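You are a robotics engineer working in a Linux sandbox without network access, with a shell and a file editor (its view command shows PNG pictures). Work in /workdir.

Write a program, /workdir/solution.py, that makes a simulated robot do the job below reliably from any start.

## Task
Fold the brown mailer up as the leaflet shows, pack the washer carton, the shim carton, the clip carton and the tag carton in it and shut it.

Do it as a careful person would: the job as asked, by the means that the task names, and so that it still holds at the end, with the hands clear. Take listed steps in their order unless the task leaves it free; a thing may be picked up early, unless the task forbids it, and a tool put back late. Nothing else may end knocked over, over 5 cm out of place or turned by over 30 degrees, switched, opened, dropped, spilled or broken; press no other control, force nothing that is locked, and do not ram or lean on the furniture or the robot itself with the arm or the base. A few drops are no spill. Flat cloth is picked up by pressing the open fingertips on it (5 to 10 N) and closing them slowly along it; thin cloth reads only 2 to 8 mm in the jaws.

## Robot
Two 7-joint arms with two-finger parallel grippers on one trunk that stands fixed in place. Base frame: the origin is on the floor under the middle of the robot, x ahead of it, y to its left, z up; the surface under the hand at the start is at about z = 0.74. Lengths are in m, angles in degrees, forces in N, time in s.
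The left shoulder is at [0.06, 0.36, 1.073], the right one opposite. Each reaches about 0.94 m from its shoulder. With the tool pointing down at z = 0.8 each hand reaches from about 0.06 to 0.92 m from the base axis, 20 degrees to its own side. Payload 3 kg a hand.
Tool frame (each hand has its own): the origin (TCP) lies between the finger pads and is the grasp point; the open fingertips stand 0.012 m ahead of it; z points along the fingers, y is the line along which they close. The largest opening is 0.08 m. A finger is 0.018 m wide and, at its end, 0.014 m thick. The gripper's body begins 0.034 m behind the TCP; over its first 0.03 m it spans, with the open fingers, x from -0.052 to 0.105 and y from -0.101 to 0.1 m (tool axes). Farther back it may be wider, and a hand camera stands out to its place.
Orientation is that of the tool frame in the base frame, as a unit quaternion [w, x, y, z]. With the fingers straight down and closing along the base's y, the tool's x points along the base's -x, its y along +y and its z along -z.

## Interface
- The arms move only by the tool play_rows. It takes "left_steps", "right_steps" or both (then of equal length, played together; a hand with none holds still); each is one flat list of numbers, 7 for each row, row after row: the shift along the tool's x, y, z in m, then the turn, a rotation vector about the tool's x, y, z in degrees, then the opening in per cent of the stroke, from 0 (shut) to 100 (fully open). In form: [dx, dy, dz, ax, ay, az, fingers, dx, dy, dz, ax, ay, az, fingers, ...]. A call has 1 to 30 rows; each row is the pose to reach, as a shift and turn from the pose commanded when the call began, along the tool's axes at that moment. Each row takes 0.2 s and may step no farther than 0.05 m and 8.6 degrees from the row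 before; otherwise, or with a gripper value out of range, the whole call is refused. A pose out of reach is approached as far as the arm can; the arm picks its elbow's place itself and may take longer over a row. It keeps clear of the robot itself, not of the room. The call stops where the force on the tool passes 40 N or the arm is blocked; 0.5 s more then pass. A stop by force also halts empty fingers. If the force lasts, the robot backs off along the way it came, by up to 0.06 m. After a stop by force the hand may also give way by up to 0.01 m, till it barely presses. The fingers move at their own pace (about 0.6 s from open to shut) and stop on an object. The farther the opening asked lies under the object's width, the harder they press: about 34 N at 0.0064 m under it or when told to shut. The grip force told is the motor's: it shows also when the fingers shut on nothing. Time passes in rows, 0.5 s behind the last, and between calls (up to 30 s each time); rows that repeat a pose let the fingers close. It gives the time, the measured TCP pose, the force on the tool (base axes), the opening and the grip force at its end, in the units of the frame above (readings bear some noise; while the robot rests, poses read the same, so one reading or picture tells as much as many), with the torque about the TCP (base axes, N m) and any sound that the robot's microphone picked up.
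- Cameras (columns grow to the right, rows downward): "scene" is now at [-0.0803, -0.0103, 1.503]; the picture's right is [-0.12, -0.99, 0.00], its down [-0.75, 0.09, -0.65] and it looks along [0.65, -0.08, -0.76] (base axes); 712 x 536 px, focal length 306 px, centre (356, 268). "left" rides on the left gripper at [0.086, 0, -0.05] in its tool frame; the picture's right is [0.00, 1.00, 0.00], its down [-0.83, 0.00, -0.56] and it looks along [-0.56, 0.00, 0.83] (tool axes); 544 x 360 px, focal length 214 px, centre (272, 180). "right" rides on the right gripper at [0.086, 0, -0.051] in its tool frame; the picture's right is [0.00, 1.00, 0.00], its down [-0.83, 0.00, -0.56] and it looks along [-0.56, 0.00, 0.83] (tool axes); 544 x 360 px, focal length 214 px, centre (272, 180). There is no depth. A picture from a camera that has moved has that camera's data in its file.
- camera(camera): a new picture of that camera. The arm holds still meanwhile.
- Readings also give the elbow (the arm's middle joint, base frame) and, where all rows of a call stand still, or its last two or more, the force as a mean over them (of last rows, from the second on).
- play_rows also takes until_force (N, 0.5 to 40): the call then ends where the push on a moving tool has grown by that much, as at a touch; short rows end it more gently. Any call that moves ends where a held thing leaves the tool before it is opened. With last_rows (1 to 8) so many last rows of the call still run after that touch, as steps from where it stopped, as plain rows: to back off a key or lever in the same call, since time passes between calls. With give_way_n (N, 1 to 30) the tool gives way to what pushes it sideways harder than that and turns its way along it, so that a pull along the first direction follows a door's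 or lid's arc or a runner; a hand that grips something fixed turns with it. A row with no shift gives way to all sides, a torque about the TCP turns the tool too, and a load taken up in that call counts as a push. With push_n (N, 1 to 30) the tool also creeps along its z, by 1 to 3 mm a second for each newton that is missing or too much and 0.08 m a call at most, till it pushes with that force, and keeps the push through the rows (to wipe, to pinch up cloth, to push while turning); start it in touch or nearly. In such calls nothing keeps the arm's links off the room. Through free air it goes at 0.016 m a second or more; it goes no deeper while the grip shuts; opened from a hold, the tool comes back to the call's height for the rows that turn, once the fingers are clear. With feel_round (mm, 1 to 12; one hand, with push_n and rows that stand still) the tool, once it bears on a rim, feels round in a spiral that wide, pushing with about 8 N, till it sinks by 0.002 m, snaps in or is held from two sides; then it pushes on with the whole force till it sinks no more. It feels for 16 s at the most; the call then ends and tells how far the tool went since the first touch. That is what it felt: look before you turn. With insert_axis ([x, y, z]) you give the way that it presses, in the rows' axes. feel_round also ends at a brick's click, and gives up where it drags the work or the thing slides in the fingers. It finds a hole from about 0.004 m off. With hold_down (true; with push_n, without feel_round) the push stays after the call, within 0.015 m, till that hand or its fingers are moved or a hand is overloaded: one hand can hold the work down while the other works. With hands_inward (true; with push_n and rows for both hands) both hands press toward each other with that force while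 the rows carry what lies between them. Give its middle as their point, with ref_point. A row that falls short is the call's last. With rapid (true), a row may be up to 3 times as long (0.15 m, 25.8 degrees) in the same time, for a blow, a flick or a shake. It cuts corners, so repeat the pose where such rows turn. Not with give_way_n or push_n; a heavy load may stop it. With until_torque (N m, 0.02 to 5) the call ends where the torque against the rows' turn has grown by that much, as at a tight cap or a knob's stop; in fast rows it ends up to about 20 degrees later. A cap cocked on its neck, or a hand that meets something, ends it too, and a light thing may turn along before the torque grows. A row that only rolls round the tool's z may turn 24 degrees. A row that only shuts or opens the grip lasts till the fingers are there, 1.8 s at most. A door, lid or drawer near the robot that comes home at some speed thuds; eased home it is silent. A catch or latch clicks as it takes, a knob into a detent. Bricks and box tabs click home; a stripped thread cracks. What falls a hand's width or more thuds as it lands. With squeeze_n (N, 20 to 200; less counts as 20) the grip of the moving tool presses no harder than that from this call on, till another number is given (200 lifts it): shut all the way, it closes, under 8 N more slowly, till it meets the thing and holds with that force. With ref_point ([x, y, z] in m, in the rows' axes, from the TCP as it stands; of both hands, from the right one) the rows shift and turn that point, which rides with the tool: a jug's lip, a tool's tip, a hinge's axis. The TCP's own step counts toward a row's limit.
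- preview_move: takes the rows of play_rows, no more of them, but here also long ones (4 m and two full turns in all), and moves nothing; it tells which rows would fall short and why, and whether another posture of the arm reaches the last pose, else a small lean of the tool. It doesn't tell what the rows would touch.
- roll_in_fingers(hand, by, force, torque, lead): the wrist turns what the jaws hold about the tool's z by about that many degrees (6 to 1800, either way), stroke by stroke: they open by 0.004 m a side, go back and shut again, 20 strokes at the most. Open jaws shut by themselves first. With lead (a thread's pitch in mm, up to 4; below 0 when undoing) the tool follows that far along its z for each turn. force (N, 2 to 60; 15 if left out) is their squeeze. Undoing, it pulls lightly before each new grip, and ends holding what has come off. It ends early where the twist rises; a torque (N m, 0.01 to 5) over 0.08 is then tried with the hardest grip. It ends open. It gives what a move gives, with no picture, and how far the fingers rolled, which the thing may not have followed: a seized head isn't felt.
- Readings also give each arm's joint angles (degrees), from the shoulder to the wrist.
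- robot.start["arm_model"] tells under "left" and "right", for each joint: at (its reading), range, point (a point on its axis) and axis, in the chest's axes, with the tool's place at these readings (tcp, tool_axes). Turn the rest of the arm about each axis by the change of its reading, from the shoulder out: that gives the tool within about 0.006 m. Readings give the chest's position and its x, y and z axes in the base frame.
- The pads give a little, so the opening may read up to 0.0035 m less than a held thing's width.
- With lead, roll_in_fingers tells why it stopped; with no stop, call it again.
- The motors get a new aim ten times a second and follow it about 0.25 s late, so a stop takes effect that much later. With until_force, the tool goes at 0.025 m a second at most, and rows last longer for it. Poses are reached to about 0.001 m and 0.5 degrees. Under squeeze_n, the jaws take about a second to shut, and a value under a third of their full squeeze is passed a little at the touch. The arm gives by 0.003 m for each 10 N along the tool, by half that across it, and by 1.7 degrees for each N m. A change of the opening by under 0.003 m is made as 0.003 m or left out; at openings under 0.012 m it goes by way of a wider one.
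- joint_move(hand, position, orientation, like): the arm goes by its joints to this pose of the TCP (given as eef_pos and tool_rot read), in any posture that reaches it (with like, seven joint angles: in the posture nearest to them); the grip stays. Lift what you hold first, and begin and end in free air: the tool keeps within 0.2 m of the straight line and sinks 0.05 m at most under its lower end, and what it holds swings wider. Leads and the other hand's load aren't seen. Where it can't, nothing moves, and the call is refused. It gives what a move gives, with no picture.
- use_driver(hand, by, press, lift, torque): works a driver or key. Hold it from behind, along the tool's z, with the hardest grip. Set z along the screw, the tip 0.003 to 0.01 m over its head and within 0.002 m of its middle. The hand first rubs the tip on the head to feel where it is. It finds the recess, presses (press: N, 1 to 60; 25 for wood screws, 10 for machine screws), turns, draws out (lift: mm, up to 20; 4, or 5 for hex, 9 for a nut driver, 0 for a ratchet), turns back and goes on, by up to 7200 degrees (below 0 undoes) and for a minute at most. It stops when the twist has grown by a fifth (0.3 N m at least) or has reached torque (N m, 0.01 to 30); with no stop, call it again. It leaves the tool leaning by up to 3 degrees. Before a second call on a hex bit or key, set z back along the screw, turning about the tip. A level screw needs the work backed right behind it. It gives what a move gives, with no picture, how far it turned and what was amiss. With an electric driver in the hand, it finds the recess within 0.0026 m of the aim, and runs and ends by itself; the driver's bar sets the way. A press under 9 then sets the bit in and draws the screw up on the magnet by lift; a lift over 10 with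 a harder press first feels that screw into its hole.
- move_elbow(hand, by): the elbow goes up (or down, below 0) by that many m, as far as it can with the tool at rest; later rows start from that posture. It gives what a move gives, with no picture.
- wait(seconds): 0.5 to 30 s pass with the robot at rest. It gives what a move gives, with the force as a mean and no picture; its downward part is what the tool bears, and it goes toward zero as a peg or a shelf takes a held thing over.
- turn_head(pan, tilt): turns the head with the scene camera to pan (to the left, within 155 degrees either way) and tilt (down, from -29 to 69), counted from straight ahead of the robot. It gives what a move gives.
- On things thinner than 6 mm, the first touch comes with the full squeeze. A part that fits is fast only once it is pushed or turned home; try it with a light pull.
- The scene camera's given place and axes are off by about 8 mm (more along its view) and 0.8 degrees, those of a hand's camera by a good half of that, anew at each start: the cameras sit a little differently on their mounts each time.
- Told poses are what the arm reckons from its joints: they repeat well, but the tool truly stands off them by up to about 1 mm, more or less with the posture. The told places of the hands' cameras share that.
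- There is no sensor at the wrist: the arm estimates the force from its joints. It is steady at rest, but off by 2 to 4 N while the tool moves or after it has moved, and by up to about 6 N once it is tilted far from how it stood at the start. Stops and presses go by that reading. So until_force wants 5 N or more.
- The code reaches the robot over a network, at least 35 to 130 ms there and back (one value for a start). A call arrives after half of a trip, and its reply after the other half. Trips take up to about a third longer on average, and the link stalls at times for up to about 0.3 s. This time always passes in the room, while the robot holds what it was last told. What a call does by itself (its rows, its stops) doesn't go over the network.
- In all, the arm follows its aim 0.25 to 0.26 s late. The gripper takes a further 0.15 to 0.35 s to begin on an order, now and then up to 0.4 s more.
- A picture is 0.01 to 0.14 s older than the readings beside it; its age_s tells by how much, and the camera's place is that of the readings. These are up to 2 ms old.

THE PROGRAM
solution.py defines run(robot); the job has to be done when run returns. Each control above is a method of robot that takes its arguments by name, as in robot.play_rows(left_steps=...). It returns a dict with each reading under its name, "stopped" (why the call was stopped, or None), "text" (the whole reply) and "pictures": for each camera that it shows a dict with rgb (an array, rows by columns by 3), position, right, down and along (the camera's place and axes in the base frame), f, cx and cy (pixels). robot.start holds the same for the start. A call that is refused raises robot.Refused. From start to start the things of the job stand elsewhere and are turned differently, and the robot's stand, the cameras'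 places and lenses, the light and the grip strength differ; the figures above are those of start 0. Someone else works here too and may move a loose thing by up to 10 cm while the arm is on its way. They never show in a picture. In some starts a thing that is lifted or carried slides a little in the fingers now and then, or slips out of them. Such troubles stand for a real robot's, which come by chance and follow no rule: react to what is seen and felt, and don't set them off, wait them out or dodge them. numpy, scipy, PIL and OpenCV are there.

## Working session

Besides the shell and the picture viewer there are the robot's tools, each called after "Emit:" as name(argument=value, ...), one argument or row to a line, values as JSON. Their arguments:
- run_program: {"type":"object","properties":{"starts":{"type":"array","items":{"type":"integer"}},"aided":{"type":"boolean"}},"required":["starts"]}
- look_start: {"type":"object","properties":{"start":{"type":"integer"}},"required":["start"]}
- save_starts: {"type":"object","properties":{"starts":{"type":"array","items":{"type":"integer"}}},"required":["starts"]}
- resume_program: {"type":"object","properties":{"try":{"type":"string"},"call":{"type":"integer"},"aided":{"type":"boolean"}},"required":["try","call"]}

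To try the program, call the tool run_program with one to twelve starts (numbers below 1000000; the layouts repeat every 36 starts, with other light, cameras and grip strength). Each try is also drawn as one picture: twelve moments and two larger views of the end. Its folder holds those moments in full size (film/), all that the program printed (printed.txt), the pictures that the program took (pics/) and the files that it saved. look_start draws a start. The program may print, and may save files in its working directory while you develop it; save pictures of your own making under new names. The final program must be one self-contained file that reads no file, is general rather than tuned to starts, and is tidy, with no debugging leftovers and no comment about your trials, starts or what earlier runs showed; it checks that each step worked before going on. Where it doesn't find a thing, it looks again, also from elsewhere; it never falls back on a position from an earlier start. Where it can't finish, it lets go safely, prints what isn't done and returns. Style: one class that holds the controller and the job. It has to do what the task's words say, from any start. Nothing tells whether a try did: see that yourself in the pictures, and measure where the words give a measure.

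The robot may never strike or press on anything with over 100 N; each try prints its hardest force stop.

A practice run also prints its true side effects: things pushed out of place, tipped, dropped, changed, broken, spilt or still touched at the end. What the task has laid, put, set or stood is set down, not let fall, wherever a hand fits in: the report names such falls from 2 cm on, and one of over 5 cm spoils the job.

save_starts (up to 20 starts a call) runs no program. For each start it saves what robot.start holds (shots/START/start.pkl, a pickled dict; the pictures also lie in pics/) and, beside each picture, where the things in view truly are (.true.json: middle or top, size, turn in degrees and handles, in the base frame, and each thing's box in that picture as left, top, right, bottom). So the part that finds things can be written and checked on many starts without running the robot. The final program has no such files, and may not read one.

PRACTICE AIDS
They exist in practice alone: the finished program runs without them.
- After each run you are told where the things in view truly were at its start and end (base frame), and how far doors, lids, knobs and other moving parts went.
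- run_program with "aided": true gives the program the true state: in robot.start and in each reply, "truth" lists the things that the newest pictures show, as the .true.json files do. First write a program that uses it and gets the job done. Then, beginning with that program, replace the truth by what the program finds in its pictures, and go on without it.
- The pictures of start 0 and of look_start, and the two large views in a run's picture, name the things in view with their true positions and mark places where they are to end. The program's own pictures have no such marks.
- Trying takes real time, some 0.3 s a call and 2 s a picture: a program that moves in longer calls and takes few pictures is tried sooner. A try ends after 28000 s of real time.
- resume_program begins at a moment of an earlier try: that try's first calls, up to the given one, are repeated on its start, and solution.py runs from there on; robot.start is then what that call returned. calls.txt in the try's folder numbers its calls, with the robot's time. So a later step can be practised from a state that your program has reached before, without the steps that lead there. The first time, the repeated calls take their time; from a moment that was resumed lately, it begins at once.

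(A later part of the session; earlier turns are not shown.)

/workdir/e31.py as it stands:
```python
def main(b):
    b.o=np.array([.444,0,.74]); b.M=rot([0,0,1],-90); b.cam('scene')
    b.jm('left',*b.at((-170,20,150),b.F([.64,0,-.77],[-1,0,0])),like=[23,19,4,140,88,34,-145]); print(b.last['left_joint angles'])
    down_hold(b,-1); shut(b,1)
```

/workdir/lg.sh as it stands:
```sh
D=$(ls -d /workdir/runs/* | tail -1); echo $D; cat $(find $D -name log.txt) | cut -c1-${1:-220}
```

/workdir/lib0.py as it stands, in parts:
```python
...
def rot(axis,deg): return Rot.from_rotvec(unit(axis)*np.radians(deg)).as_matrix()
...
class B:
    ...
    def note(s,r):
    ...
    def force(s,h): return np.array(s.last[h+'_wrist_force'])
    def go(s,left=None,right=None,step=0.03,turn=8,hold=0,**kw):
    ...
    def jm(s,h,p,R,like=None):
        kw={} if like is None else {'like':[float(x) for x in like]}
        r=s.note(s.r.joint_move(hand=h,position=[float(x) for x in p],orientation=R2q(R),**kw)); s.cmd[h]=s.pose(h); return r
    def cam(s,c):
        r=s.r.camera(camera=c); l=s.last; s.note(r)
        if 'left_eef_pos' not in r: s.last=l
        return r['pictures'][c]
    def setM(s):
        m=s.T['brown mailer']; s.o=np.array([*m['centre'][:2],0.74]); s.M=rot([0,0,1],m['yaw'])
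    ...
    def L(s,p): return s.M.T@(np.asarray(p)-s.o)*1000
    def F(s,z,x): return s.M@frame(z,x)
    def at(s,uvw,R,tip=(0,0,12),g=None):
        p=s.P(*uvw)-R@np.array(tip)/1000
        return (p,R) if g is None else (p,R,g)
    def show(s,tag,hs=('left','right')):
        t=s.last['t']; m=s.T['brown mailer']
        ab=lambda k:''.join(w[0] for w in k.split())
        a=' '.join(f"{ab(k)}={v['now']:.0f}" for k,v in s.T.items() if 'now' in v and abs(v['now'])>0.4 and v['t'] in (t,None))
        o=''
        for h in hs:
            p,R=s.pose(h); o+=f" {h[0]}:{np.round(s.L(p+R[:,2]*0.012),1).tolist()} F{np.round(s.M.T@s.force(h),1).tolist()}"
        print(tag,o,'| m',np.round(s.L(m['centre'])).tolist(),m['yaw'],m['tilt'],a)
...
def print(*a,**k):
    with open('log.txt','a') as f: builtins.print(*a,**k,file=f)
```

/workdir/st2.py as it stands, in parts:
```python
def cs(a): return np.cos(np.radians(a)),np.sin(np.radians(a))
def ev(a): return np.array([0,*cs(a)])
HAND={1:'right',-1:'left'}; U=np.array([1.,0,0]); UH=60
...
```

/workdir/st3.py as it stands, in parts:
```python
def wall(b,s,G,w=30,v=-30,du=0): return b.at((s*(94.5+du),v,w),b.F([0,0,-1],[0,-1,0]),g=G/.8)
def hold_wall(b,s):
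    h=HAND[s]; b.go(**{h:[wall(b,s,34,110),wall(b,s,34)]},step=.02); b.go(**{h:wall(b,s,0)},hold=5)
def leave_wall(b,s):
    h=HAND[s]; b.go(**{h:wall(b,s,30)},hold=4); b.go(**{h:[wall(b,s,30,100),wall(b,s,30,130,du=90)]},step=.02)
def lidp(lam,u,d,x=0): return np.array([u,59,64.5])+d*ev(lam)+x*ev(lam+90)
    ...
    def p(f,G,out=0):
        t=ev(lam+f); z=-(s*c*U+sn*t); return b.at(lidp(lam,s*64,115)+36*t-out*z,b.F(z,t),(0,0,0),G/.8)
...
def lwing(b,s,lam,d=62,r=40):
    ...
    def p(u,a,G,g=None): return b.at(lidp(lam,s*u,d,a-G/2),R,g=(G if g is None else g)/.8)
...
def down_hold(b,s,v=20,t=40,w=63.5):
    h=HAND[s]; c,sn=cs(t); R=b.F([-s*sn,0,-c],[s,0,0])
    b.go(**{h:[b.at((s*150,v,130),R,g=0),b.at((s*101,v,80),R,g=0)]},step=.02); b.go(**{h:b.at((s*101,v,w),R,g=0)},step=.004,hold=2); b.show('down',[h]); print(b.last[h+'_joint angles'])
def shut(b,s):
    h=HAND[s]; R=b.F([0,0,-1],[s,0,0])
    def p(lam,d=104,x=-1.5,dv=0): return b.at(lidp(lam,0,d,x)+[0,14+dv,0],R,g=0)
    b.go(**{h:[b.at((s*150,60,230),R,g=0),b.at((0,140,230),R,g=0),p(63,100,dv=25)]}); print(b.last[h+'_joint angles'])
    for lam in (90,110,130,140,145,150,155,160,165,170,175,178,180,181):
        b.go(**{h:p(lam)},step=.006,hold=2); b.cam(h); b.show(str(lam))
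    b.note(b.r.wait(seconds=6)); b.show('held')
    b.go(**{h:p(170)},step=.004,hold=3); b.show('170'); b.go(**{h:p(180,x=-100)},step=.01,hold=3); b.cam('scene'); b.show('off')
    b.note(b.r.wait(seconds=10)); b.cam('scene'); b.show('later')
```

```bash
cd /workdir; python3 - <<'E'
s=open('st3.py').read()
s=s.replace("""b.go(**{h:b.at((s*101,v,w),R,g=0)},step=.004,hold=2); b.show('down',[h]); print(b.last[h+'_joint angles'])
""","""f0=b.force(h)
    for w in (66,63,61,59,57,55,53):
        b.go(**{h:b.at((s*100,v,w),R,g=0)},step=.004,hold=2); b.show('down',[h])
        if (b.force(h)-f0)[2]>9: break
""")
s=s.replace("b.go(**{h:p(lam)},step=.006,hold=2); b.cam(h); b.show(str(lam))","b.go(**{h:p(lam)},step=.006,hold=2); b.cam(h); b.show(str(lam))\n        if abs(b.L(b.T['brown mailer']['centre'])[1])>10: return")
open('st3.py','w').write(s)
E
cat lib0.py st2.py st3.py e31.py > solution.py
```

```text
(no output)
```

Emit:
resume_program(
  try="043_start0",
  call=237,
  aided=true,
)

```text
start 0: the program ran to its end; ended at 445 s after 25 calls; force stops 1, the hardest at 40 N; side effects: mailer lid is still touched; picture: runs/045_start0/film.png
truly, at the start (base frame, m): brown mailer middle [0.487, -0.1, 0.741], turned -85.0 degrees; washer carton middle [0.525, 0.219, 0.749], turned -28.0 degrees; brown mailer inside top [0.491, -0.099, 0.743], turned -85.0 degrees; shim carton middle [0.692, 0.153, 0.749], turned -98.0 degrees; clip carton middle [0.646, -0.391, 0.749], turned -133.0 degrees; tag carton middle [0.691, -0.298, 0.749], turned -19.0 degrees; brown mailer right inner wall middle [0.505, -0.298, 0.741], turned to 0.0 degrees (shut 90.0, open 0.0); brown mailer right wall top middle [0.502, -0.264, 0.741], turned to 0.0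 degrees (shut 90.0, open 0.0); brown mailer right outer wall middle [0.499, -0.229, 0.741], turned to -0.0 degrees (shut 90.0, open 0.0); brown mailer right front ear middle [0.409, -0.228, 0.741], turned to -0.0 degrees (shut 90.0, open 0.0); brown mailer left lid wing middle [0.657, 0.026, 0.741], turned to 0.0 degrees (shut 90.0, open 0.0); brown mailer right back ear middle [0.587, -0.212, 0.741], turned to 0.0 degrees (shut 90.0, open 0.0); brown mailer left back ear middle [0.565, 0.029, 0.741], turned to 0.0 degrees (shut 90.0, open 0.0); knurled nut middle [0.488, -0.465, 0.749], turned -90.0 degrees; brown mailer left inner wall middle [0.469, 0.099, 0.741], turned to 0.0 degrees (shut 90.0, open 0.0); brown mailer left wall top middle [0.472, 0.065, 0.741], turned to 0.0 degrees (shut 90.0, open 0.0)
truly, at the end (base frame, m): brown mailer middle [0.437, -0.001, 0.741], turned -93.0 degrees; washer carton middle [0.507, 0.253, 0.749], turned -56.0 degrees; brown mailer inside top [0.441, -0.001, 0.743], turned -93.0 degrees; shim carton middle [0.692, 0.153, 0.749], turned -98.0 degrees; clip carton middle [0.646, -0.391, 0.749], turned -133.0 degrees; tag carton middle [0.691, -0.298, 0.749], turned -19.0 degrees; brown mailer left wall top middle [0.441, 0.094, 0.805], turned to 87.8 degrees (shut 90.0, open 0.0); brown mailer lid middle [0.443, -0.001, 0.829], turned to 63.0 degrees (shut 90.0, open 0.0); brown mailer left lid wing middle [0.436, 0.083, 0.809], turned to 98.0 degrees (shut 90.0, open 0.0); brown mailer left outer wall middle [0.441, 0.097, 0.773], turned to 89.6 degrees (shut 90.0, open 0.0); brown mailer tuck flap middle [0.382, 0.002, 0.828], turned to 96.1 degrees (shut 90.0, open 0.0); brown mailer right lid wing middle [0.428,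 -0.084, 0.809], turned to 100.5 degrees (shut 90.0, open 0.0); brown mailer front wall middle [0.377, 0.002, 0.773], turned to 89.1 degrees (shut 90.0, open 0.0); brown mailer right wall top middle [0.432, -0.096, 0.805], turned to 84.0 degrees (shut 90.0, open 0.0); brown mailer back wall middle [0.495, -0.004, 0.773], turned to 91.2 degrees (shut 90.0, open 0.0); brown mailer right inner wall middle [0.432, -0.092, 0.774], turned to 95.4 degrees (shut 90.0, open 0.0)
truly, parts that move: brown mailer right inner wall turns from 90 (shut) to 0 (open) degrees: 0 at the start, 0 to 95.4 on the way, 95.4 at the end; brown mailer right wall top turns from 90 (shut) to 0 (open) degrees: 0 at the start, 0 to 84 on the way, 84 at the end; brown mailer right outer wall turns from 90 (shut) to 0 (open) degrees: -0 at the start, -0 to 89.6 on the way, 89.6 at the end; brown mailer right front ear turns from 90 (shut) to 0 (open) degrees: -0 at the start, -0 to -0 on the way, -0 at the end; brown mailer left lid wing turns from 90 (shut) to 0 (open) degrees: 0 at the start, 0 to 98.2 on the way, 98 at the end; brown mailer right back ear turns from 90 (shut) to 0 (open) degrees: 0 at the start, 0 to 0 on the way, 0 at the end; brown mailer left back ear turns from 90 (shut) to 0 (open) degrees: 0 at the start, 0 to 89.6 on the way, 89.6 at the end; brown mailer left inner wall turns from 90 (shut) to 0 (open) degrees: 0 at the start, 0 to 91.5 on the way, 91.5 at the end
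```

```bash
cd /workdir; sh lg.sh; tail -1 runs/$(ls runs | tail -1)/calls.txt
```

```text
/workdir/runs/045_start0
[18.1, 1.1, -2.3, 148.7, 68.9, 41.2, -132.6]
down  l:[-100.4, 19.9, 65.2] F[3.5, -0.0, 2.5] | m [0.0, 0.0, 1.0] -90.0 0 rwt=84 llw=98 rlw=101 lwt=88 lbe=90 low=90 liw=92 l=-27 bw=90 fw=90
down  l:[-100.2, 20.1, 64.7] F[3.3, -0.8, 7.8] | m [0.0, 0.0, 1.0] -90.0 0 rwt=84 llw=98 rlw=101 lwt=88 lbe=90 low=90 liw=92 l=-27 bw=90 fw=90
down  l:[-100.2, 20.1, 64.5] F[2.9, -2.1, 13.3] | m [0.0, 0.0, 1.0] -90.0 0 rwt=84 llw=98 rlw=101 lwt=88 lbe=90 low=90 liw=92 l=-27 bw=90 fw=90
[9.0, 30.4, 27.8, 105.7, -18.6, 48.7, -43.7]
90  l:[-100.5, 20.5, 63.9] F[2.9, -1.0, 13.2] r:[-0.6, 74.7, 168.1] F[-1.6, 2.1, 1.4] | m [0.0, 0.0, 1.0] -90.0 0 rwt=84 llw=98 rlw=101 lwt=88 lbe=90 low=90 liw=92 l=-2 tf=104 bw=91 fw=90
110  l:[-100.5, 20.5, 63.9] F[2.6, -0.9, 13.2] r:[-0.5, 38.4, 161.9] F[-0.6, 2.3, 0.0] | m [0.0, 0.0, 1.0] -90.0 0 rwt=84 llw=98 rlw=101 lwt=88 low=90 liw=92 l=18 tf=104 bw=91 fw=90
130  l:[-100.3, 20.7, 63.9] F[2.8, -0.5, 13.3] r:[-0.7, 7.1, 144.9] F[1.4, 3.8, 1.5] | m [0.0, 0.0, 2.0] -90.0 0 rwt=84 llw=98 rlw=101 lwt=88 low=90 liw=92 l=38 tf=103 bw=91 fw=90
140  l:[-100.4, 20.7, 63.8] F[2.8, -0.2, 13.1] r:[-0.3, -5.8, 132.5] F[-1.1, 2.0, 3.1] | m [0.0, 0.0, 1.0] -90.0 0 rwt=84 llw=98 rlw=100 lwt=88 low=90 liw=92 l=48 tf=103 bw=91 fw=90
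145  l:[-100.4, 20.7, 63.8] F[2.8, -0.2, 13.3] r:[-0.3, -11.2, 124.9] F[0.2, 2.3, 2.9] | m [0.0, 0.0, 1.0] -90.0 0 rwt=84 llw=98 rlw=100 lwt=88 low=90 liw=92 l=53 tf=103 bw=91 fw=90
150  l:[-100.4, 20.7, 63.8] F[2.9, -0.2, 13.3] r:[-0.7, -16.2, 117.5] F[-0.5, 2.7, 2.4] | m [-0.0, -1.0, 1.0] -90.0 0 rwt=84 llw=98 rlw=100 lwt=88 low=90 liw=92 l=58 tf=103 bw=91 fw=90
155  l:[-100.4, 20.7, 63.8] F[2.7, -0.0, 13.0] r:[-0.8, -18.9, 112.8] F[-1.8, 6.1, 9.3] | m [-0.0, -1.0, 1.0] -90.0 0 rwt=84 llw=98 rlw=100 lwt=88 low=90 liw=92 l=60 tf=102 bw=91 fw=89
160  l:[-100.4, 20.7, 63.8] F[2.7, -0.0, 12.8] r:[-0.9, -20.3, 110.2] F[2.2, 5.7, 23.9] | m [-0.0, -1.0, 1.0] -90.0 0 rwt=84 llw=98 rlw=100 lwt=88 low=90 liw=92 l=61 tf=96 bw=91 fw=84
   note: {'stopped in row 4 (right hand)': 'the force on the tool passed its limit at 40 N (the readings are from after the stop); the commanded pose is now the measured one'}
ABORT  l:[-100.5, 20.8, 64.0] F[3.0, 1.3, 2.9] r:[-1.1, -20.0, 111.4] F[-0.8, 2.7, 4.1] | m [1.0, -7.0, 1.0] -93.0 0 rwt=84 llw=98 rlw=100 riw=95 lwt=88 low=90 liw=92 l=63 tf=96 bw=91 fw=89
262 444.6 s camera
```

```bash
cd /workdir; cat >> st3.py <<'E'
def shut(b,s):
    h=HAND[s]; R=b.F([0,0,-1],[s,0,0])
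    def p(lam,d,G=None,x=-1.5,dv=0,phi=113):
        q=lidp(lam,0,d,x)+[0,dv,0]
        if G is None:
            V=lidp(lam,0,115); G=q[1]-(V[1]-1.5+(q[2]-V[2])/np.tan(np.radians(lam+phi)))
        return b.at(q-[0,G/2,0],R,g=G/.8)
    b.go(**{h:[b.at((s*150,60,240),R,g=98),b.at((0,95,240),R,g=98),p(63,100,78,dv=15)]}); print(b.last[h+'_joint angles'])
    b.go(**{h:[p(l,d,78) for l,d in ((90,98),(105,96),(120,92),(130,86),(138,80))]},step=.008); b.cam(h); b.show('138')
    for A in ((138,80,60),(138,80,45),(140,79),(145,76),(150,70),(155,66),(160,64),(160,66,78),(165,85,78),(170,95,78),(175,100,78),(178,100,78),(180,100,78),(181.5,100,78)):
        b.go(**{h:p(*A)},step=.006,hold=2); b.cam(h); b.show(str(A))
        if abs(b.L(b.T['brown mailer']['centre'])[1])>10: return
    b.note(b.r.wait(seconds=6)); b.show('held')
    b.go(**{h:p(170,100,78)},step=.004,hold=3); b.show('170'); b.go(**{h:p(180,100,78,x=-100)},step=.01,hold=3); b.cam('scene'); b.show('off')
    b.note(b.r.wait(seconds=10)); b.cam('scene'); b.show('later')
E
cat lib0.py st2.py st3.py e31.py > solution.py
```

```text
(no output)
```

Emit:
resume_program(
  try="043_start0",
  call=237,
  aided=true,
)

```text
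start 0: the program ran to its end; ended at 434 s after 11 calls; force stops 0; side effects: mailer lid is still touched; mailer left side is still touched; mailer left roll is still touched; picture: runs/046_start0/film.png
truly, at the start (base frame, m): brown mailer middle [0.487, -0.1, 0.741], turned -85.0 degrees; washer carton middle [0.525, 0.219, 0.749], turned -28.0 degrees; brown mailer inside top [0.491, -0.099, 0.743], turned -85.0 degrees; shim carton middle [0.692, 0.153, 0.749], turned -98.0 degrees; clip carton middle [0.646, -0.391, 0.749], turned -133.0 degrees; tag carton middle [0.691, -0.298, 0.749], turned -19.0 degrees; brown mailer right inner wall middle [0.505, -0.298, 0.741], turned to 0.0 degrees (shut 90.0, open 0.0); brown mailer right wall top middle [0.502, -0.264, 0.741], turned to 0.0 degrees (shut 90.0, open 0.0); brown mailer right outer wall middle [0.499, -0.229, 0.741], turned to -0.0 degrees (shut 90.0, open 0.0); brown mailer right front ear middle [0.409, -0.228, 0.741], turned to -0.0 degrees (shut 90.0, open 0.0); brown mailer left lid wing middle [0.657, 0.026, 0.741], turned to 0.0 degrees (shut 90.0, open 0.0); brown mailer right back ear middle [0.587, -0.212, 0.741], turned to 0.0 degrees (shut 90.0, open 0.0); brown mailer left back ear middle [0.565, 0.029, 0.741], turned to 0.0 degrees (shut 90.0, open 0.0); knurled nut middle [0.488, -0.465, 0.749], turned -90.0 degrees; brown mailer left inner wall middle [0.469, 0.099, 0.741], turned to 0.0 degrees (shut 90.0, open 0.0); brown mailer left wall top middle [0.472, 0.065, 0.741], turned to 0.0 degrees (shut 90.0, open 0.0)
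truly, at the end (base frame, m): brown mailer middle [0.434, 0.0, 0.741], turned -94.0 degrees; washer carton middle [0.507, 0.253, 0.749], turned -56.0 degrees; brown mailer inside top [0.438, 0.0, 0.743], turned -94.0 degrees; shim carton middle [0.692, 0.153, 0.749], turned -98.0 degrees; clip carton middle [0.646, -0.391, 0.749], turned -133.0 degrees; tag carton middle [0.691, -0.298, 0.749], turned -19.0 degrees; brown mailer tuck flap middle [0.399, 0.003, 0.866], turned to 103.1 degrees (shut 90.0, open 0.0); brown mailer left wall top middle [0.442, 0.095, 0.805], turned to 87.8 degrees (shut 90.0, open 0.0); brown mailer left lid wing middle [0.442, 0.083, 0.832], turned to 98.1 degrees (shut 90.0, open 0.0); brown mailer lid middle [0.453, -0.002, 0.847], turned to 41.2 degrees (shut 90.0, open 0.0); brown mailer left outer wall middle [0.442, 0.098, 0.773], turned to 89.6 degrees (shut 90.0, open 0.0); brown mailer left inner wall middle [0.441, 0.091, 0.774], turned to 91.5 degrees (shut 90.0, open 0.0); brown mailer right lid wing middle [0.429, -0.083, 0.832], turned to 100.5 degrees (shut 90.0, open 0.0); brown mailer front wall middle [0.375, 0.004, 0.773], turned to 89.9 degrees (shut 90.0, open 0.0); brown mailer right wall top middle [0.427, -0.095, 0.805], turned to 84.0 degrees (shut 90.0, open 0.0); brown mailer back wall middle [0.493, -0.005, 0.773], turned to 91.2 degrees (shut 90.0, open 0.0)
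truly, parts that move: brown mailer right inner wall turns from 90 (shut) to 0 (open) degrees: 0 at the start, 0 to 95.4 on the way, 95.4 at the end; brown mailer right wall top turns from 90 (shut) to 0 (open) degrees: 0 at the start, 0 to 84 on the way, 84 at the end; brown mailer right outer wall turns from 90 (shut) to 0 (open) degrees: -0 at the start, -0 to 89.6 on the way, 89.6 at the end; brown mailer right front ear turns from 90 (shut) to 0 (open) degrees: -0 at the start, -0 to -0 on the way, -0 at the end; brown mailer left lid wing turns from 90 (shut) to 0 (open) degrees: 0 at the start, 0 to 98.2 on the way, 98.1 at the end; brown mailer right back ear turns from 90 (shut) to 0 (open) degrees: 0 at the start, 0 to 0 on the way, 0 at the end; brown mailer left back ear turns from 90 (shut) to 0 (open) degrees: 0 at the start, 0 to 89.6 on the way, 89.6 at the end; brown mailer left inner wall turns from 90 (shut) to 0 (open) degrees: 0 at the start, 0 to 91.5 on the way, 91.5 at the end
```

```bash
cd /workdir; sh lg.sh; tail -1 runs/$(ls runs | tail -1)/calls.txt
```

```text
/workdir/runs/046_start0
[18.1, 1.1, -2.3, 148.7, 68.9, 41.2, -132.6]
down  l:[-100.4, 19.9, 65.2] F[3.5, -0.0, 2.5] | m [0.0, 0.0, 1.0] -90.0 0 rwt=84 llw=98 rlw=101 lwt=88 lbe=90 low=90 liw=92 l=-27 bw=90 fw=90
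down  l:[-100.2, 20.1, 64.7] F[3.3, -0.8, 7.8] | m [0.0, 0.0, 1.0] -90.0 0 rwt=84 llw=98 rlw=101 lwt=88 lbe=90 low=90 liw=92 l=-27 bw=90 fw=90
down  l:[-100.2, 20.1, 64.5] F[2.9, -2.1, 13.3] | m [0.0, 0.0, 1.0] -90.0 0 rwt=84 llw=98 rlw=101 lwt=88 lbe=90 low=90 liw=92 l=-27 bw=90 fw=90
[8.6, 22.7, 30.1, 118.0, -16.6, 43.6, -40.8]
138  l:[-100.5, 20.4, 63.9] F[2.4, -1.5, 12.9] r:[-0.7, -38.5, 119.3] F[0.8, 2.2, 2.3] | m [0.0, 0.0, 1.0] -90.0 0 rwt=84 llw=98 rlw=100 lwt=88 lbe=90 low=90 liw=92 l=46 tf=103 bw=91 fw=90
(138, 80, 60)  l:[-100.6, 20.6, 62.9] F[2.2, 0.2, 10.6] r:[-0.5, -30.0, 118.8] F[0.4, 1.6, 0.8] | m [-0.0, -10.0, 1.0] -94.0 0 rwt=84 llw=98 rlw=100 lwt=88 low=90 liw=92 l=41 tf=103 bw=91 fw=90
248 433.9 s camera
```

```bash
cd /workdir; cat >> st3.py <<'E'
def down_hold(b,s,v=10,t=40):
    h=HAND[s]; c,sn=cs(t); R=b.F([-s*sn,0,-c],[s,0,0])
    b.go(**{h:[b.at((s*150,v,130),R,g=75),b.at((s*100,v,80),R,g=75)]},step=.02); f0=b.force(h)
    for w in (66,63,61,59,57,55,53):
        b.go(**{h:b.at((s*100,v,w),R)},step=.004,hold=2); b.show('down',[h])
        if (b.force(h)-f0)[2]>13: break
def shut(b,s,G=37):
    h=HAND[s]; R=b.F([0,0,-1],[s,0,0])
    def p(lam,d,x=-1.5,dv=0,dw=0,G=G): return b.at(lidp(lam,-s*20,d,x)+[0,dv-G/2,dw],R,g=G/.8)
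    b.go(**{h:[b.at((s*150,60,240),R,g=G/.8),p(63,115,dv=8,dw=50),p(63,115,dv=8,dw=-12)]}); b.cam(h); b.show('on')
    b.go(**{h:[p(l,d) for l,d in ((90,100),(105,98),(120,93),(130,88),(138,83))]},step=.008); b.cam(h); b.show('138')
    for A in ((142,80),(145,79),(148,78),(151,78),(155,78),(160,77)):
        b.go(**{h:p(*A)},step=.006,hold=2); b.cam(h); b.show(str(A))
        if abs(b.L(b.T['brown mailer']['centre'])[1])>10: return
    b.go(**{h:p(160,77,dw=2)[:2]+(98,)},hold=4); b.cam(h); b.show('open')
    for A in ((163,85),(170,95),(175,100),(178,100),(180,100),(181.5,100)):
        b.go(**{h:p(*A,G=78)},step=.006,hold=2); b.cam(h); b.show(str(A))
        if abs(b.L(b.T['brown mailer']['centre'])[1])>10: return
    b.note(b.r.wait(seconds=6)); b.show('held')
    b.go(**{h:p(170,100,G=78)},step=.004,hold=3); b.show('170'); b.go(**{h:p(180,100,G=78,x=-100)},step=.01,hold=3); b.cam('scene'); b.show('off')
    b.note(b.r.wait(seconds=10)); b.cam('scene'); b.show('later')
E
cat lib0.py st2.py st3.py e31.py > solution.py
```

```text
(no output)
```

Emit:
resume_program(
  try="043_start0",
  call=237,
  aided=true,
)

```text
start 0: the program ran to its end; ended at 446 s after 27 calls; force stops 0; side effects: mailer lid is still touched; mailer left side is still touched; mailer left roll is still touched; picture: runs/047_start0/film.png
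truly, at the start (base frame, m): brown mailer middle [0.487, -0.1, 0.741], turned -85.0 degrees; washer carton middle [0.525, 0.219, 0.749], turned -28.0 degrees; brown mailer inside top [0.491, -0.099, 0.743], turned -85.0 degrees; shim carton middle [0.692, 0.153, 0.749], turned -98.0 degrees; clip carton middle [0.646, -0.391, 0.749], turned -133.0 degrees; tag carton middle [0.691, -0.298, 0.749], turned -19.0 degrees; brown mailer right inner wall middle [0.505, -0.298, 0.741], turned to 0.0 degrees (shut 90.0, open 0.0); brown mailer right wall top middle [0.502, -0.264, 0.741], turned to 0.0 degrees (shut 90.0, open 0.0); brown mailer right outer wall middle [0.499, -0.229, 0.741], turned to -0.0 degrees (shut 90.0, open 0.0); brown mailer right front ear middle [0.409, -0.228, 0.741], turned to -0.0 degrees (shut 90.0, open 0.0); brown mailer left lid wing middle [0.657, 0.026, 0.741], turned to 0.0 degrees (shut 90.0, open 0.0); brown mailer right back ear middle [0.587, -0.212, 0.741], turned to 0.0 degrees (shut 90.0, open 0.0); brown mailer left back ear middle [0.565, 0.029, 0.741], turned to 0.0 degrees (shut 90.0, open 0.0); knurled nut middle [0.488, -0.465, 0.749], turned -90.0 degrees; brown mailer left inner wall middle [0.469, 0.099, 0.741], turned to 0.0 degrees (shut 90.0, open 0.0); brown mailer left wall top middle [0.472, 0.065, 0.741], turned to 0.0 degrees (shut 90.0, open 0.0)
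truly, at the end (base frame, m): brown mailer middle [0.416, -0.003, 0.741], turned -104.0 degrees; washer carton middle [0.507, 0.253, 0.749], turned -56.0 degrees; brown mailer inside top [0.42, -0.004, 0.743], turned -104.0 degrees; shim carton middle [0.692, 0.153, 0.749], turned -98.0 degrees; clip carton middle [0.646, -0.391, 0.749], turned -133.0 degrees; tag carton middle [0.691, -0.298, 0.749], turned -19.0 degrees; brown mailer left wall top middle [0.439, 0.089, 0.805], turned to 87.8 degrees (shut 90.0, open 0.0); brown mailer tuck flap middle [0.366, 0.009, 0.832], turned to 101.9 degrees (shut 90.0, open 0.0); brown mailer left lid wing middle [0.432, 0.079, 0.812], turned to 98.0 degrees (shut 90.0, open 0.0); brown mailer left outer wall middle [0.439, 0.092, 0.773], turned to 90.1 degrees (shut 90.0, open 0.0); brown mailer lid middle [0.423, -0.005, 0.832], turned to 60.3 degrees (shut 90.0, open 0.0); brown mailer front wall middle [0.358, 0.011, 0.773], turned to 89.2 degrees (shut 90.0, open 0.0); brown mailer right lid wing middle [0.391, -0.082, 0.812], turned to 100.4 degrees (shut 90.0, open 0.0); brown mailer back wall middle [0.472, -0.017, 0.773], turned to 91.2 degrees (shut 90.0, open 0.0); brown mailer right wall top middle [0.393, -0.095, 0.805], turned to 84.0 degrees (shut 90.0, open 0.0); brown mailer right outer wall middle [0.392, -0.098, 0.773], turned to 89.6 degrees (shut 90.0, open 0.0)
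truly, parts that move: brown mailer right inner wall turns from 90 (shut) to 0 (open) degrees: 0 at the start, 0 to 95.4 on the way, 95.4 at the end; brown mailer right wall top turns from 90 (shut) to 0 (open) degrees: 0 at the start, 0 to 84 on the way, 84 at the end; brown mailer right outer wall turns from 90 (shut) to 0 (open) degrees: -0 at the start, -0 to 89.6 on the way, 89.6 at the end; brown mailer right front ear turns from 90 (shut) to 0 (open) degrees: -0 at the start, -0 to -0 on the way, -0 at the end; brown mailer left lid wing turns from 90 (shut) to 0 (open) degrees: 0 at the start, 0 to 98.2 on the way, 98 at the end; brown mailer right back ear turns from 90 (shut) to 0 (open) degrees: 0 at the start, 0 to 0 on the way, 0 at the end; brown mailer left back ear turns from 90 (shut) to 0 (open) degrees: 0 at the start, 0 to 89.6 on the way, 89.6 at the end; brown mailer left inner wall turns from 90 (shut) to 0 (open) degrees: 0 at the start, 0 to 91.5 on the way, 91.5 at the end
```

```bash
cd /workdir; sh lg.sh | sed 's/rwt=84 //;s/lwt=88 //;s/low=90 //;s/liw=92 //'; tail -1 runs/$(ls runs | tail -1)/calls.txt
```

```text
/workdir/runs/047_start0
[13.9, 1.1, 1.8, 148.8, 69.2, 41.2, -132.9]
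down  l:[-100.6, 9.8, 65.7] F[2.9, 1.2, 2.6] | m [0.0, 0.0, 1.0] -90.0 0 llw=98 rlw=101 lbe=90 l=-27 bw=90 fw=90
down  l:[-100.4, 9.7, 64.5] F[3.0, 0.1, 7.2] | m [0.0, 0.0, 1.0] -90.0 0 llw=98 rlw=101 lbe=90 l=-27 bw=90 fw=90
down  l:[-100.4, 9.7, 64.3] F[2.7, -0.8, 10.9] | m [0.0, 0.0, 1.0] -90.0 0 llw=98 rlw=101 lbe=90 l=-27 bw=90 fw=90
down  l:[-100.5, 9.8, 64.1] F[2.3, -2.0, 16.3] | m [0.0, 0.0, 1.0] -90.0 0 llw=98 rlw=101 lbe=90 l=-27 bw=90 fw=90
on  l:[-101.0, 10.3, 63.7] F[3.3, -1.2, 14.3] r:[-20.3, 105.8, 166.6] F[4.1, 6.2, 27.3] | m [0.0, 0.0, 1.0] -90.0 0 llw=98 rlw=101 lbe=90 l=-32 tf=115 bw=91 fw=90
138  l:[-101.0, 10.4, 63.6] F[3.3, -1.8, 15.0] r:[-20.8, -20.6, 120.8] F[-0.8, 4.0, 0.5] | m [0.0, 0.0, 1.0] -90.0 0 llw=98 rlw=100 l=46 tf=106 bw=91 fw=90
(142, 80)  l:[-101.0, 10.4, 63.5] F[3.6, -1.1, 14.4] r:[-20.5, -22.0, 115.1] F[0.2, 1.9, 3.8] | m [0.0, 0.0, 1.0] -90.0 0 llw=98 rlw=100 l=51 tf=115 bw=91 fw=90
(145, 79)  l:[-101.0, 10.4, 63.5] F[3.6, -1.2, 14.4] r:[-20.8, -24.3, 111.1] F[-1.4, 1.6, 2.8] | m [0.0, 0.0, 1.0] -90.0 0 llw=98 rlw=100 l=53 tf=110 bw=91 fw=90
(148, 78)  l:[-101.0, 10.4, 63.5] F[3.4, -1.1, 14.1] r:[-20.8, -25.7, 107.2] F[0.3, -0.9, 4.9] | m [0.0, 0.0, 1.0] -90.0 0 llw=98 rlw=100 l=56 tf=111 bw=91 fw=90
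(151, 78)  l:[-101.0, 10.4, 63.5] F[3.6, -1.3, 14.4] r:[-20.8, -27.4, 104.0] F[-2.9, 0.8, 3.7] | m [0.0, 0.0, 1.0] -90.0 0 llw=98 rlw=100 l=59 tf=111 bw=91 fw=90
(155, 78)  l:[-101.0, 10.4, 63.5] F[3.6, -1.2, 14.2] r:[-20.7, -30.1, 98.8] F[-1.3, -0.5, 5.8] | m [0.0, 0.0, 1.0] -90.0 0 llw=98 rlw=100 l=63 tf=110 bw=91 fw=90
(160, 77)  l:[-101.0, 10.5, 63.5] F[3.7, -1.0, 14.3] r:[-20.9, -32.4, 92.6] F[-2.0, -1.3, 4.6] | m [0.0, 0.0, 1.0] -90.0 0 llw=98 rlw=100 l=68 tf=110 bw=91 fw=90
open  l:[-101.0, 10.5, 63.5] F[3.5, -1.0, 14.3] r:[-20.3, -31.5, 93.9] F[-1.7, 2.6, 2.7] | m [0.0, 0.0, 1.0] -90.0 0 llw=98 rlw=100 l=59 tf=103 bw=91 fw=90
(163, 85)  l:[-101.3, 9.1, 62.6] F[3.5, -4.6, 13.4] r:[-18.9, -57.7, 94.2] F[6.3, 7.0, 10.0] | m [3.0, -28.0, 1.0] -104.0 0 llw=98 rlw=100 l=60 tf=102 bw=91 fw=89
264 445.8 s camera
```

```bash
cd /workdir; cat >> st3.py <<'E'
def shut(b,s,G=36):
    h=HAND[s]; R=b.F([0,0,-1],[s,0,0])
    def p(lam,d,x=-1.5,dv=0,dw=0,G=G): return b.at(lidp(lam,-s*20,d,x)+[0,dv-G/2,dw],R,g=G/.8)
    b.go(**{h:[b.at((s*150,60,240),R,g=98),p(63,115,dv=10,dw=50,G=78),p(63,115,dv=10,dw=-12,G=78)]}); b.cam(h); b.show('on')
    b.go(**{h:p(90,101,G=78)},step=.008); b.go(**{h:p(90,101,G=78)[:2]+(G/.8,)},hold=3); b.cam(h); b.show('fork')
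    b.go(**{h:[p(l,d) for l,d in ((105,99),(120,94),(130,89),(138,84))]},step=.008); b.cam(h); b.show('138')
    for A in ((142,81),(145,79),(148,78),(151,78),(155,78),(160,78),(165,79),(170,80),(175,81),(178,82),(180,82),(181.5,82),(183,82)):
        b.go(**{h:p(*A)},step=.006,hold=2); b.cam(h); b.show(str(A))
        if abs(b.L(b.T['brown mailer']['centre'])[1])>10: return
        if b.force(h)[2]>22: break
    b.note(b.r.wait(seconds=6)); b.show('held')
    b.go(**{h:p(170,80)},step=.004,hold=3); b.show('170'); b.go(**{h:p(180,80,x=-100)},step=.01,hold=3); b.cam('scene'); b.show('off')
    b.note(b.r.wait(seconds=10)); b.cam('scene'); b.show('later')
E
cat lib0.py st2.py st3.py e31.py > solution.py
```

```text
(no output)
```

Emit:
resume_program(
  try="043_start0",
  call=237,
  aided=true,
)

```text
start 0: the program ran to its end; ended at 475 s after 46 calls; force stops 0; side effects: mailer left side is still touched; mailer left roll is still touched; picture: runs/048_start0/film.png
truly, at the start (base frame, m): brown mailer middle [0.487, -0.1, 0.741], turned -85.0 degrees; washer carton middle [0.525, 0.219, 0.749], turned -28.0 degrees; brown mailer inside top [0.491, -0.099, 0.743], turned -85.0 degrees; shim carton middle [0.692, 0.153, 0.749], turned -98.0 degrees; clip carton middle [0.646, -0.391, 0.749], turned -133.0 degrees; tag carton middle [0.691, -0.298, 0.749], turned -19.0 degrees; brown mailer right inner wall middle [0.505, -0.298, 0.741], turned to 0.0 degrees (shut 90.0, open 0.0); brown mailer right wall top middle [0.502, -0.264, 0.741], turned to 0.0 degrees (shut 90.0, open 0.0); brown mailer right outer wall middle [0.499, -0.229, 0.741], turned to -0.0 degrees (shut 90.0, open 0.0); brown mailer right front ear middle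 [0.409, -0.228, 0.741], turned to -0.0 degrees (shut 90.0, open 0.0); brown mailer left lid wing middle [0.657, 0.026, 0.741], turned to 0.0 degrees (shut 90.0, open 0.0); brown mailer right back ear middle [0.587, -0.212, 0.741], turned to 0.0 degrees (shut 90.0, open 0.0); brown mailer left back ear middle [0.565, 0.029, 0.741], turned to 0.0 degrees (shut 90.0, open 0.0); knurled nut middle [0.488, -0.465, 0.749], turned -90.0 degrees; brown mailer left inner wall middle [0.469, 0.099, 0.741], turned to 0.0 degrees (shut 90.0, open 0.0); brown mailer left wall top middle [0.472, 0.065, 0.741], turned to 0.0 degrees (shut 90.0, open 0.0)
truly, at the end (base frame, m): brown mailer middle [0.444, 0.0, 0.741], turned -90.0 degrees; washer carton middle [0.507, 0.253, 0.749], turned -56.0 degrees; brown mailer inside top [0.448, 0.0, 0.743], turned -90.0 degrees; shim carton middle [0.692, 0.153, 0.749], turned -98.0 degrees; clip carton middle [0.646, -0.391, 0.749], turned -133.0 degrees; tag carton middle [0.691, -0.298, 0.749], turned -19.0 degrees; brown mailer left wall top middle [0.444, 0.095, 0.805], turned to 87.8 degrees (shut 90.0, open 0.0); brown mailer left lid wing middle [0.441, 0.084, 0.817], turned to 98.0 degrees (shut 90.0, open 0.0); brown mailer left outer wall middle [0.444, 0.098, 0.773], turned to 90.0 degrees (shut 90.0, open 0.0); brown mailer left inner wall middle [0.444, 0.091, 0.774], turned to 91.5 degrees (shut 90.0, open 0.0); brown mailer tuck flap middle [0.397, 0.0, 0.841], turned to 103.1 degrees (shut 90.0, open 0.0); brown mailer lid middle [0.454, 0.0, 0.836], turned to 56.2 degrees (shut 90.0, open 0.0); brown mailer back wall middle [0.503, 0.0, 0.773], turned to 90.8 degrees (shut 90.0, open 0.0); brown mailer front wall middle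 [0.385, 0.0, 0.773], turned to 89.5 degrees (shut 90.0, open 0.0); brown mailer right lid wing middle [0.441, -0.083, 0.817], turned to 100.5 degrees (shut 90.0, open 0.0); brown mailer right wall top middle [0.444, -0.095, 0.805], turned to 84.0 degrees (shut 90.0, open 0.0)
truly, parts that move: brown mailer right inner wall turns from 90 (shut) to 0 (open) degrees: 0 at the start, 0 to 95.4 on the way, 95.4 at the end; brown mailer right wall top turns from 90 (shut) to 0 (open) degrees: 0 at the start, 0 to 84 on the way, 84 at the end; brown mailer right outer wall turns from 90 (shut) to 0 (open) degrees: -0 at the start, -0 to 89.6 on the way, 89.6 at the end; brown mailer right front ear turns from 90 (shut) to 0 (open) degrees: -0 at the start, -0 to -0 on the way, -0 at the end; brown mailer left lid wing turns from 90 (shut) to 0 (open) degrees: 0 at the start, 0 to 98.2 on the way, 98 at the end; brown mailer right back ear turns from 90 (shut) to 0 (open) degrees: 0 at the start, 0 to 0 on the way, 0 at the end; brown mailer left back ear turns from 90 (shut) to 0 (open) degrees: 0 at the start, 0 to 89.6 on the way, 89.6 at the end; brown mailer left inner wall turns from 90 (shut) to 0 (open) degrees: 0 at the start, 0 to 91.5 on the way, 91.5 at the end
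```

```bash
cd /workdir; sh lg.sh | sed 's/rwt=84 //;s/lwt=88 //;s/low=90 //;s/liw=92 //;s/l:\[[^]]*\]//' | tail -n +6; tail -1 runs/$(ls runs | tail -1)/calls.txt
```

```text
down   F[2.7, -2.0, 15.8] | m [0.0, 0.0, 1.0] -90.0 0 llw=98 rlw=101 lbe=90 l=-27 bw=90 fw=90
on   F[1.9, -1.8, 15.3] r:[-21.2, 82.9, 153.8] F[-0.8, 1.6, 1.9] | m [0.0, 0.0, 1.0] -90.0 0 llw=98 rlw=101 lbe=90 l=-27 tf=104 bw=90 fw=90
fork   F[2.0, -1.2, 14.7] r:[-20.6, 21.2, 164.8] F[1.4, 0.6, 0.2] | m [0.0, 0.0, 1.0] -90.0 0 llw=98 rlw=101 l=10 tf=104 bw=91 fw=90
138   F[1.8, -1.0, 14.2] r:[-20.9, -21.2, 122.4] F[0.8, 2.0, 4.4] | m [0.0, 0.0, 1.0] -90.0 0 llw=98 rlw=100 l=46 tf=104 bw=91 fw=90
(142, 81)   F[2.2, -1.1, 14.3] r:[-20.5, -22.8, 115.1] F[-1.0, 0.6, 5.2] | m [0.0, 0.0, 1.0] -90.0 0 llw=98 rlw=100 l=50 tf=109 bw=91 fw=90
(145, 79)   F[2.2, -0.8, 14.1] r:[-21.0, -23.8, 110.5] F[-0.8, -1.1, 5.5] | m [0.0, 0.0, 1.0] -90.0 0 llw=98 rlw=100 l=53 tf=113 bw=91 fw=90
(148, 78)   F[1.9, -0.8, 14.3] r:[-21.1, -25.2, 107.0] F[-0.8, -1.5, 5.5] | m [0.0, 0.0, 1.0] -90.0 0 llw=98 rlw=100 l=56 tf=114 bw=91 fw=90
(151, 78)   F[2.0, -0.8, 14.2] r:[-20.8, -27.2, 103.8] F[-3.8, 1.1, 4.5] | m [0.0, 0.0, 1.0] -90.0 0 llw=98 rlw=100 l=59 tf=114 bw=91 fw=90
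(155, 78)   F[2.1, -0.8, 14.0] r:[-20.7, -29.6, 98.8] F[-0.2, 2.9, 2.3] | m [0.0, 0.0, 1.0] -90.0 0 llw=98 rlw=100 l=63 tf=113 bw=91 fw=90
(160, 78)   F[2.0, -0.6, 14.0] r:[-20.7, -32.4, 93.2] F[-0.7, -1.5, 5.3] | m [0.0, 0.0, 1.0] -90.0 0 llw=98 rlw=100 l=68 tf=112 bw=91 fw=90
(165, 79)   F[2.1, -0.5, 13.8] r:[-20.9, -34.9, 87.4] F[1.0, -0.0, 4.8] | m [0.0, 0.0, 1.0] -90.0 0 llw=98 rlw=100 l=72 tf=108 bw=91 fw=90
(170, 80)   F[1.8, -0.2, 13.4] r:[-20.6, -37.3, 80.5] F[0.4, 0.4, 5.1] | m [0.0, 0.0, 1.0] -90.0 0 llw=98 rlw=100 l=77 tf=105 bw=91 fw=90
(175, 81)   F[2.2, -0.6, 14.1] r:[-20.8, -39.3, 72.9] F[-0.2, 2.6, 3.5] | m [0.0, 0.0, 1.0] -90.0 0 llw=98 rlw=100 l=83 tf=104 bw=91 fw=90
(178, 82)   F[2.0, -0.7, 13.9] r:[-20.7, -40.5, 68.9] F[0.3, 0.8, 1.6] | m [0.0, 0.0, 1.0] -90.0 0 llw=98 rlw=100 l=86 tf=103 bw=91 fw=90
(180, 82)   F[2.0, -0.6, 13.8] r:[-20.7, -40.8, 65.7] F[-0.6, 2.9, 1.8] | m [0.0, 0.0, 1.0] -90.0 0 llw=98 rlw=100 l=89 tf=103 bw=91 fw=90
(181.5, 82)   F[2.2, -0.6, 13.8] r:[-20.9, -41.0, 64.1] F[1.8, 1.0, 5.1] | m [0.0, 0.0, 1.0] -90.0 0 llw=98 rlw=100 l=90 tf=103 bw=91 fw=90
(183, 82)   F[2.1, -0.2, 13.8] r:[-20.9, -41.0, 63.9] F[2.8, 0.4, 9.1] | m [0.0, 0.0, 1.0] -90.0 0 llw=98 rlw=100 l=90 tf=103 bw=91 fw=90
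held   F[2.0, -0.1, 13.7] r:[-20.9, -41.0, 63.9] F[2.9, 0.4, 8.9] | m [0.0, 0.0, 1.0] -90.0 0 llw=98 rlw=100 l=90 tf=103 bw=91 fw=90
170   F[2.0, -0.2, 13.9] r:[-20.4, -37.9, 79.1] F[0.0, 0.2, -0.1] | m [0.0, 0.0, 1.0] -90.0 0 llw=98 rlw=100 l=81 tf=103 bw=91 fw=90
off   F[1.9, -0.3, 13.7] r:[-20.4, -39.6, 163.5] F[0.1, 1.2, -0.2] | m [0.0, 0.0, 1.0] -90.0 0 llw=98 rlw=100 l=56 tf=103 bw=91 fw=90
later   F[2.0, -0.1, 13.7] r:[-20.4, -39.6, 163.4] F[0.0, 1.5, 0.2] | m [0.0, 0.0, 1.0] -90.0 0 llw=98 rlw=100 l=56 tf=103 bw=91 fw=90
283 474.6 s camera
```

```bash
cd /workdir; cat >> st3.py <<'E'
def shut(b,s,G=40):
    h=HAND[s]
    def p(lam,psi,phi,out=0,dx=0):
        cd,sd=cs(lam-psi); c,sn=cs(phi); d=115-G*sd+(1.5+(G*cd-1.5)*c)/sn
        return b.at(lidp(lam,-s*20,d,-1.5-dx)+G/2*ev(psi+90)+out*ev(psi),b.F(-ev(psi),s*U),g=G/.8)
    b.jm(h,*p(63,50,90,90)[:2],like=[31,28,-2,94,13,80,-66]); print(b.last[h+'_joint angles'])
    b.go(**{h:[p(63,50,90,50,3),p(63,50,90,10,3),p(63,50,97,0,1)]},step=.01); b.cam(h); b.show('on')
    b.go(**{h:[p(l,ps,f) for l,ps,f in ((75,58,95),(90,70,92),(105,82,92),(120,94,92),(135,104,96))]},step=.01); b.cam(h); b.show('135')
    for A in ((141,108,106),(146,110,114),(151,110,114),(156,110,113),(161,110,108)):
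        b.go(**{h:p(*A)},step=.006,hold=0); b.cam(h); b.show(str(A))
        if abs(b.L(b.T['brown mailer']['centre'])[1])>10: return
    print(b.last[h+'_joint angles'])
    def q(lam,psi,d): return b.at(lidp(lam,-s*20,d,-1.5)+G/2*ev(psi+90),b.F(-ev(psi),s*U),g=G/.8)
    for A in ((165,100,76),(170,90,76),(175,90,74),(178,90,72),(180,90,70),(182,90,70),(184,90,70)):
        b.go(**{h:q(*A)},step=.006,hold=2); b.cam(h); b.show(str(A))
        if abs(b.L(b.T['brown mailer']['centre'])[1])>10: return
        if b.force(h)[2]>22: break
    b.note(b.r.wait(seconds=6)); b.show('held')
    b.go(**{h:b.at((-s*20,-30,160),b.cmd[h][1])},step=.01,hold=3); b.cam('scene'); b.show('off')
    for i in range(3): b.note(b.r.wait(seconds=15)); b.cam('scene'); b.show('later')
E
cat > e32.py <<'E'
def main(b):
    b.o=np.array([.444,-.001,.74]); b.M=rot([0,0,1],-90); b.cam('scene')
    lwing(b,1,65)
    leave_wall(b,-1); b.go(left=wall(b,-1,30,170,du=180))
    b.go(right=(b.cmd['right'][0]+[0,0,.05],b.cmd['right'][1]))
    b.jm('right',*wall(b,1,34,130,du=60)[:2],like=[35,17,6,149,-6,15,-43])
    hold_wall(b,1); b.show('hold')
    lwing(b,-1,63)
    leave_wall(b,1); b.go(right=wall(b,1,30,260,du=90)); b.cam('scene'); b.setM(); b.show('left')
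    b.jm('left',*b.at((-170,20,150),b.F([.64,0,-.77],[-1,0,0])),like=[23,19,4,140,88,34,-145])
    down_hold(b,-1); shut(b,1)
E
cat lib0.py st2.py st3.py e32.py > solution.py
```

```text
(no output)
```

Emit:
resume_program(
  try="041_start0",
  call=191,
  aided=true,
)

```text
start 0: the program ran to its end; ended at 481 s after 76 calls; force stops 0; side effects: mailer left side is still touched; mailer left roll is still touched; picture: runs/049_start0/film.png
truly, at the start (base frame, m): brown mailer middle [0.487, -0.1, 0.741], turned -85.0 degrees; washer carton middle [0.525, 0.219, 0.749], turned -28.0 degrees; brown mailer inside top [0.491, -0.099, 0.743], turned -85.0 degrees; shim carton middle [0.692, 0.153, 0.749], turned -98.0 degrees; clip carton middle [0.646, -0.391, 0.749], turned -133.0 degrees; tag carton middle [0.691, -0.298, 0.749], turned -19.0 degrees; brown mailer right inner wall middle [0.505, -0.298, 0.741], turned to 0.0 degrees (shut 90.0, open 0.0); brown mailer right wall top middle [0.502, -0.264, 0.741], turned to 0.0 degrees (shut 90.0, open 0.0); brown mailer right outer wall middle [0.499, -0.229, 0.741], turned to -0.0 degrees (shut 90.0, open 0.0); brown mailer right front ear middle [0.409, -0.228, 0.741], turned to -0.0 degrees (shut 90.0, open 0.0); brown mailer left lid wing middle [0.657, 0.026, 0.741], turned to 0.0 degrees (shut 90.0, open 0.0); brown mailer right back ear middle [0.587, -0.212, 0.741], turned to 0.0 degrees (shut 90.0, open 0.0); brown mailer left back ear middle [0.565, 0.029, 0.741], turned to 0.0 degrees (shut 90.0, open 0.0); knurled nut middle [0.488, -0.465, 0.749], turned -90.0 degrees; brown mailer left inner wall middle [0.469, 0.099, 0.741], turned to 0.0 degrees (shut 90.0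, open 0.0); brown mailer left wall top middle [0.472, 0.065, 0.741], turned to 0.0 degrees (shut 90.0, open 0.0)
truly, at the end (base frame, m): brown mailer middle [0.447, -0.002, 0.741], turned -89.0 degrees; washer carton middle [0.507, 0.253, 0.749], turned -56.0 degrees; brown mailer inside top [0.451, -0.002, 0.743], turned -89.0 degrees; shim carton middle [0.692, 0.153, 0.749], turned -98.0 degrees; clip carton middle [0.646, -0.391, 0.749], turned -133.0 degrees; tag carton middle [0.691, -0.298, 0.749], turned -19.0 degrees; brown mailer left wall top middle [0.446, 0.093, 0.805], turned to 87.9 degrees (shut 90.0, open 0.0); brown mailer left lid wing middle [0.447, 0.082, 0.78], turned to 98.1 degrees (shut 90.0, open 0.0); brown mailer left outer wall middle [0.446, 0.097, 0.773], turned to 90.0 degrees (shut 90.0, open 0.0); brown mailer left inner wall middle [0.446, 0.089, 0.774], turned to 91.5 degrees (shut 90.0, open 0.0); brown mailer lid middle [0.449, -0.002, 0.804], turned to 91.1 degrees (shut 90.0, open 0.0); brown mailer back wall middle [0.506, -0.001, 0.773], turned to 89.8 degrees (shut 90.0, open 0.0); brown mailer tuck flap middle [0.391, -0.002, 0.775], turned to 88.4 degrees (shut 90.0, open 0.0); brown mailer front wall middle [0.388, -0.002, 0.773], turned to 89.7 degrees (shut 90.0, open 0.0); brown mailer right wall top middle [0.448, -0.097, 0.805], turned to 83.7 degrees (shut 90.0, open 0.0); brown mailer right lid wing middle [0.45, -0.086, 0.78], turned to 97.4 degrees (shut 90.0, open 0.0)
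truly, parts that move: brown mailer right inner wall turns from 90 (shut) to 0 (open) degrees: 0 at the start, 0 to 96.4 on the way, 95.6 at the end; brown mailer right wall top turns from 90 (shut) to 0 (open) degrees: 0 at the start, 0 to 84.3 on the way, 83.7 at the end; brown mailer right outer wall turns from 90 (shut) to 0 (open) degrees: -0 at the start, -0 to 90.3 on the way, 89.6 at the end; brown mailer right front ear turns from 90 (shut) to 0 (open) degrees: -0 at the start, -0 to -0 on the way, -0 at the end; brown mailer left lid wing turns from 90 (shut) to 0 (open) degrees: 0 at the start, 0 to 167.6 on the way, 98.1 at the end; brown mailer right back ear turns from 90 (shut) to 0 (open) degrees: 0 at the start, 0 to 0 on the way, 0 at the end; brown mailer left back ear turns from 90 (shut) to 0 (open) degrees: 0 at the start, 0 to 90 on the way, 89.5 at the end; brown mailer left inner wall turns from 90 (shut) to 0 (open) degrees: 0 at the start, 0 to 91.6 on the way, 91.5 at the end
```

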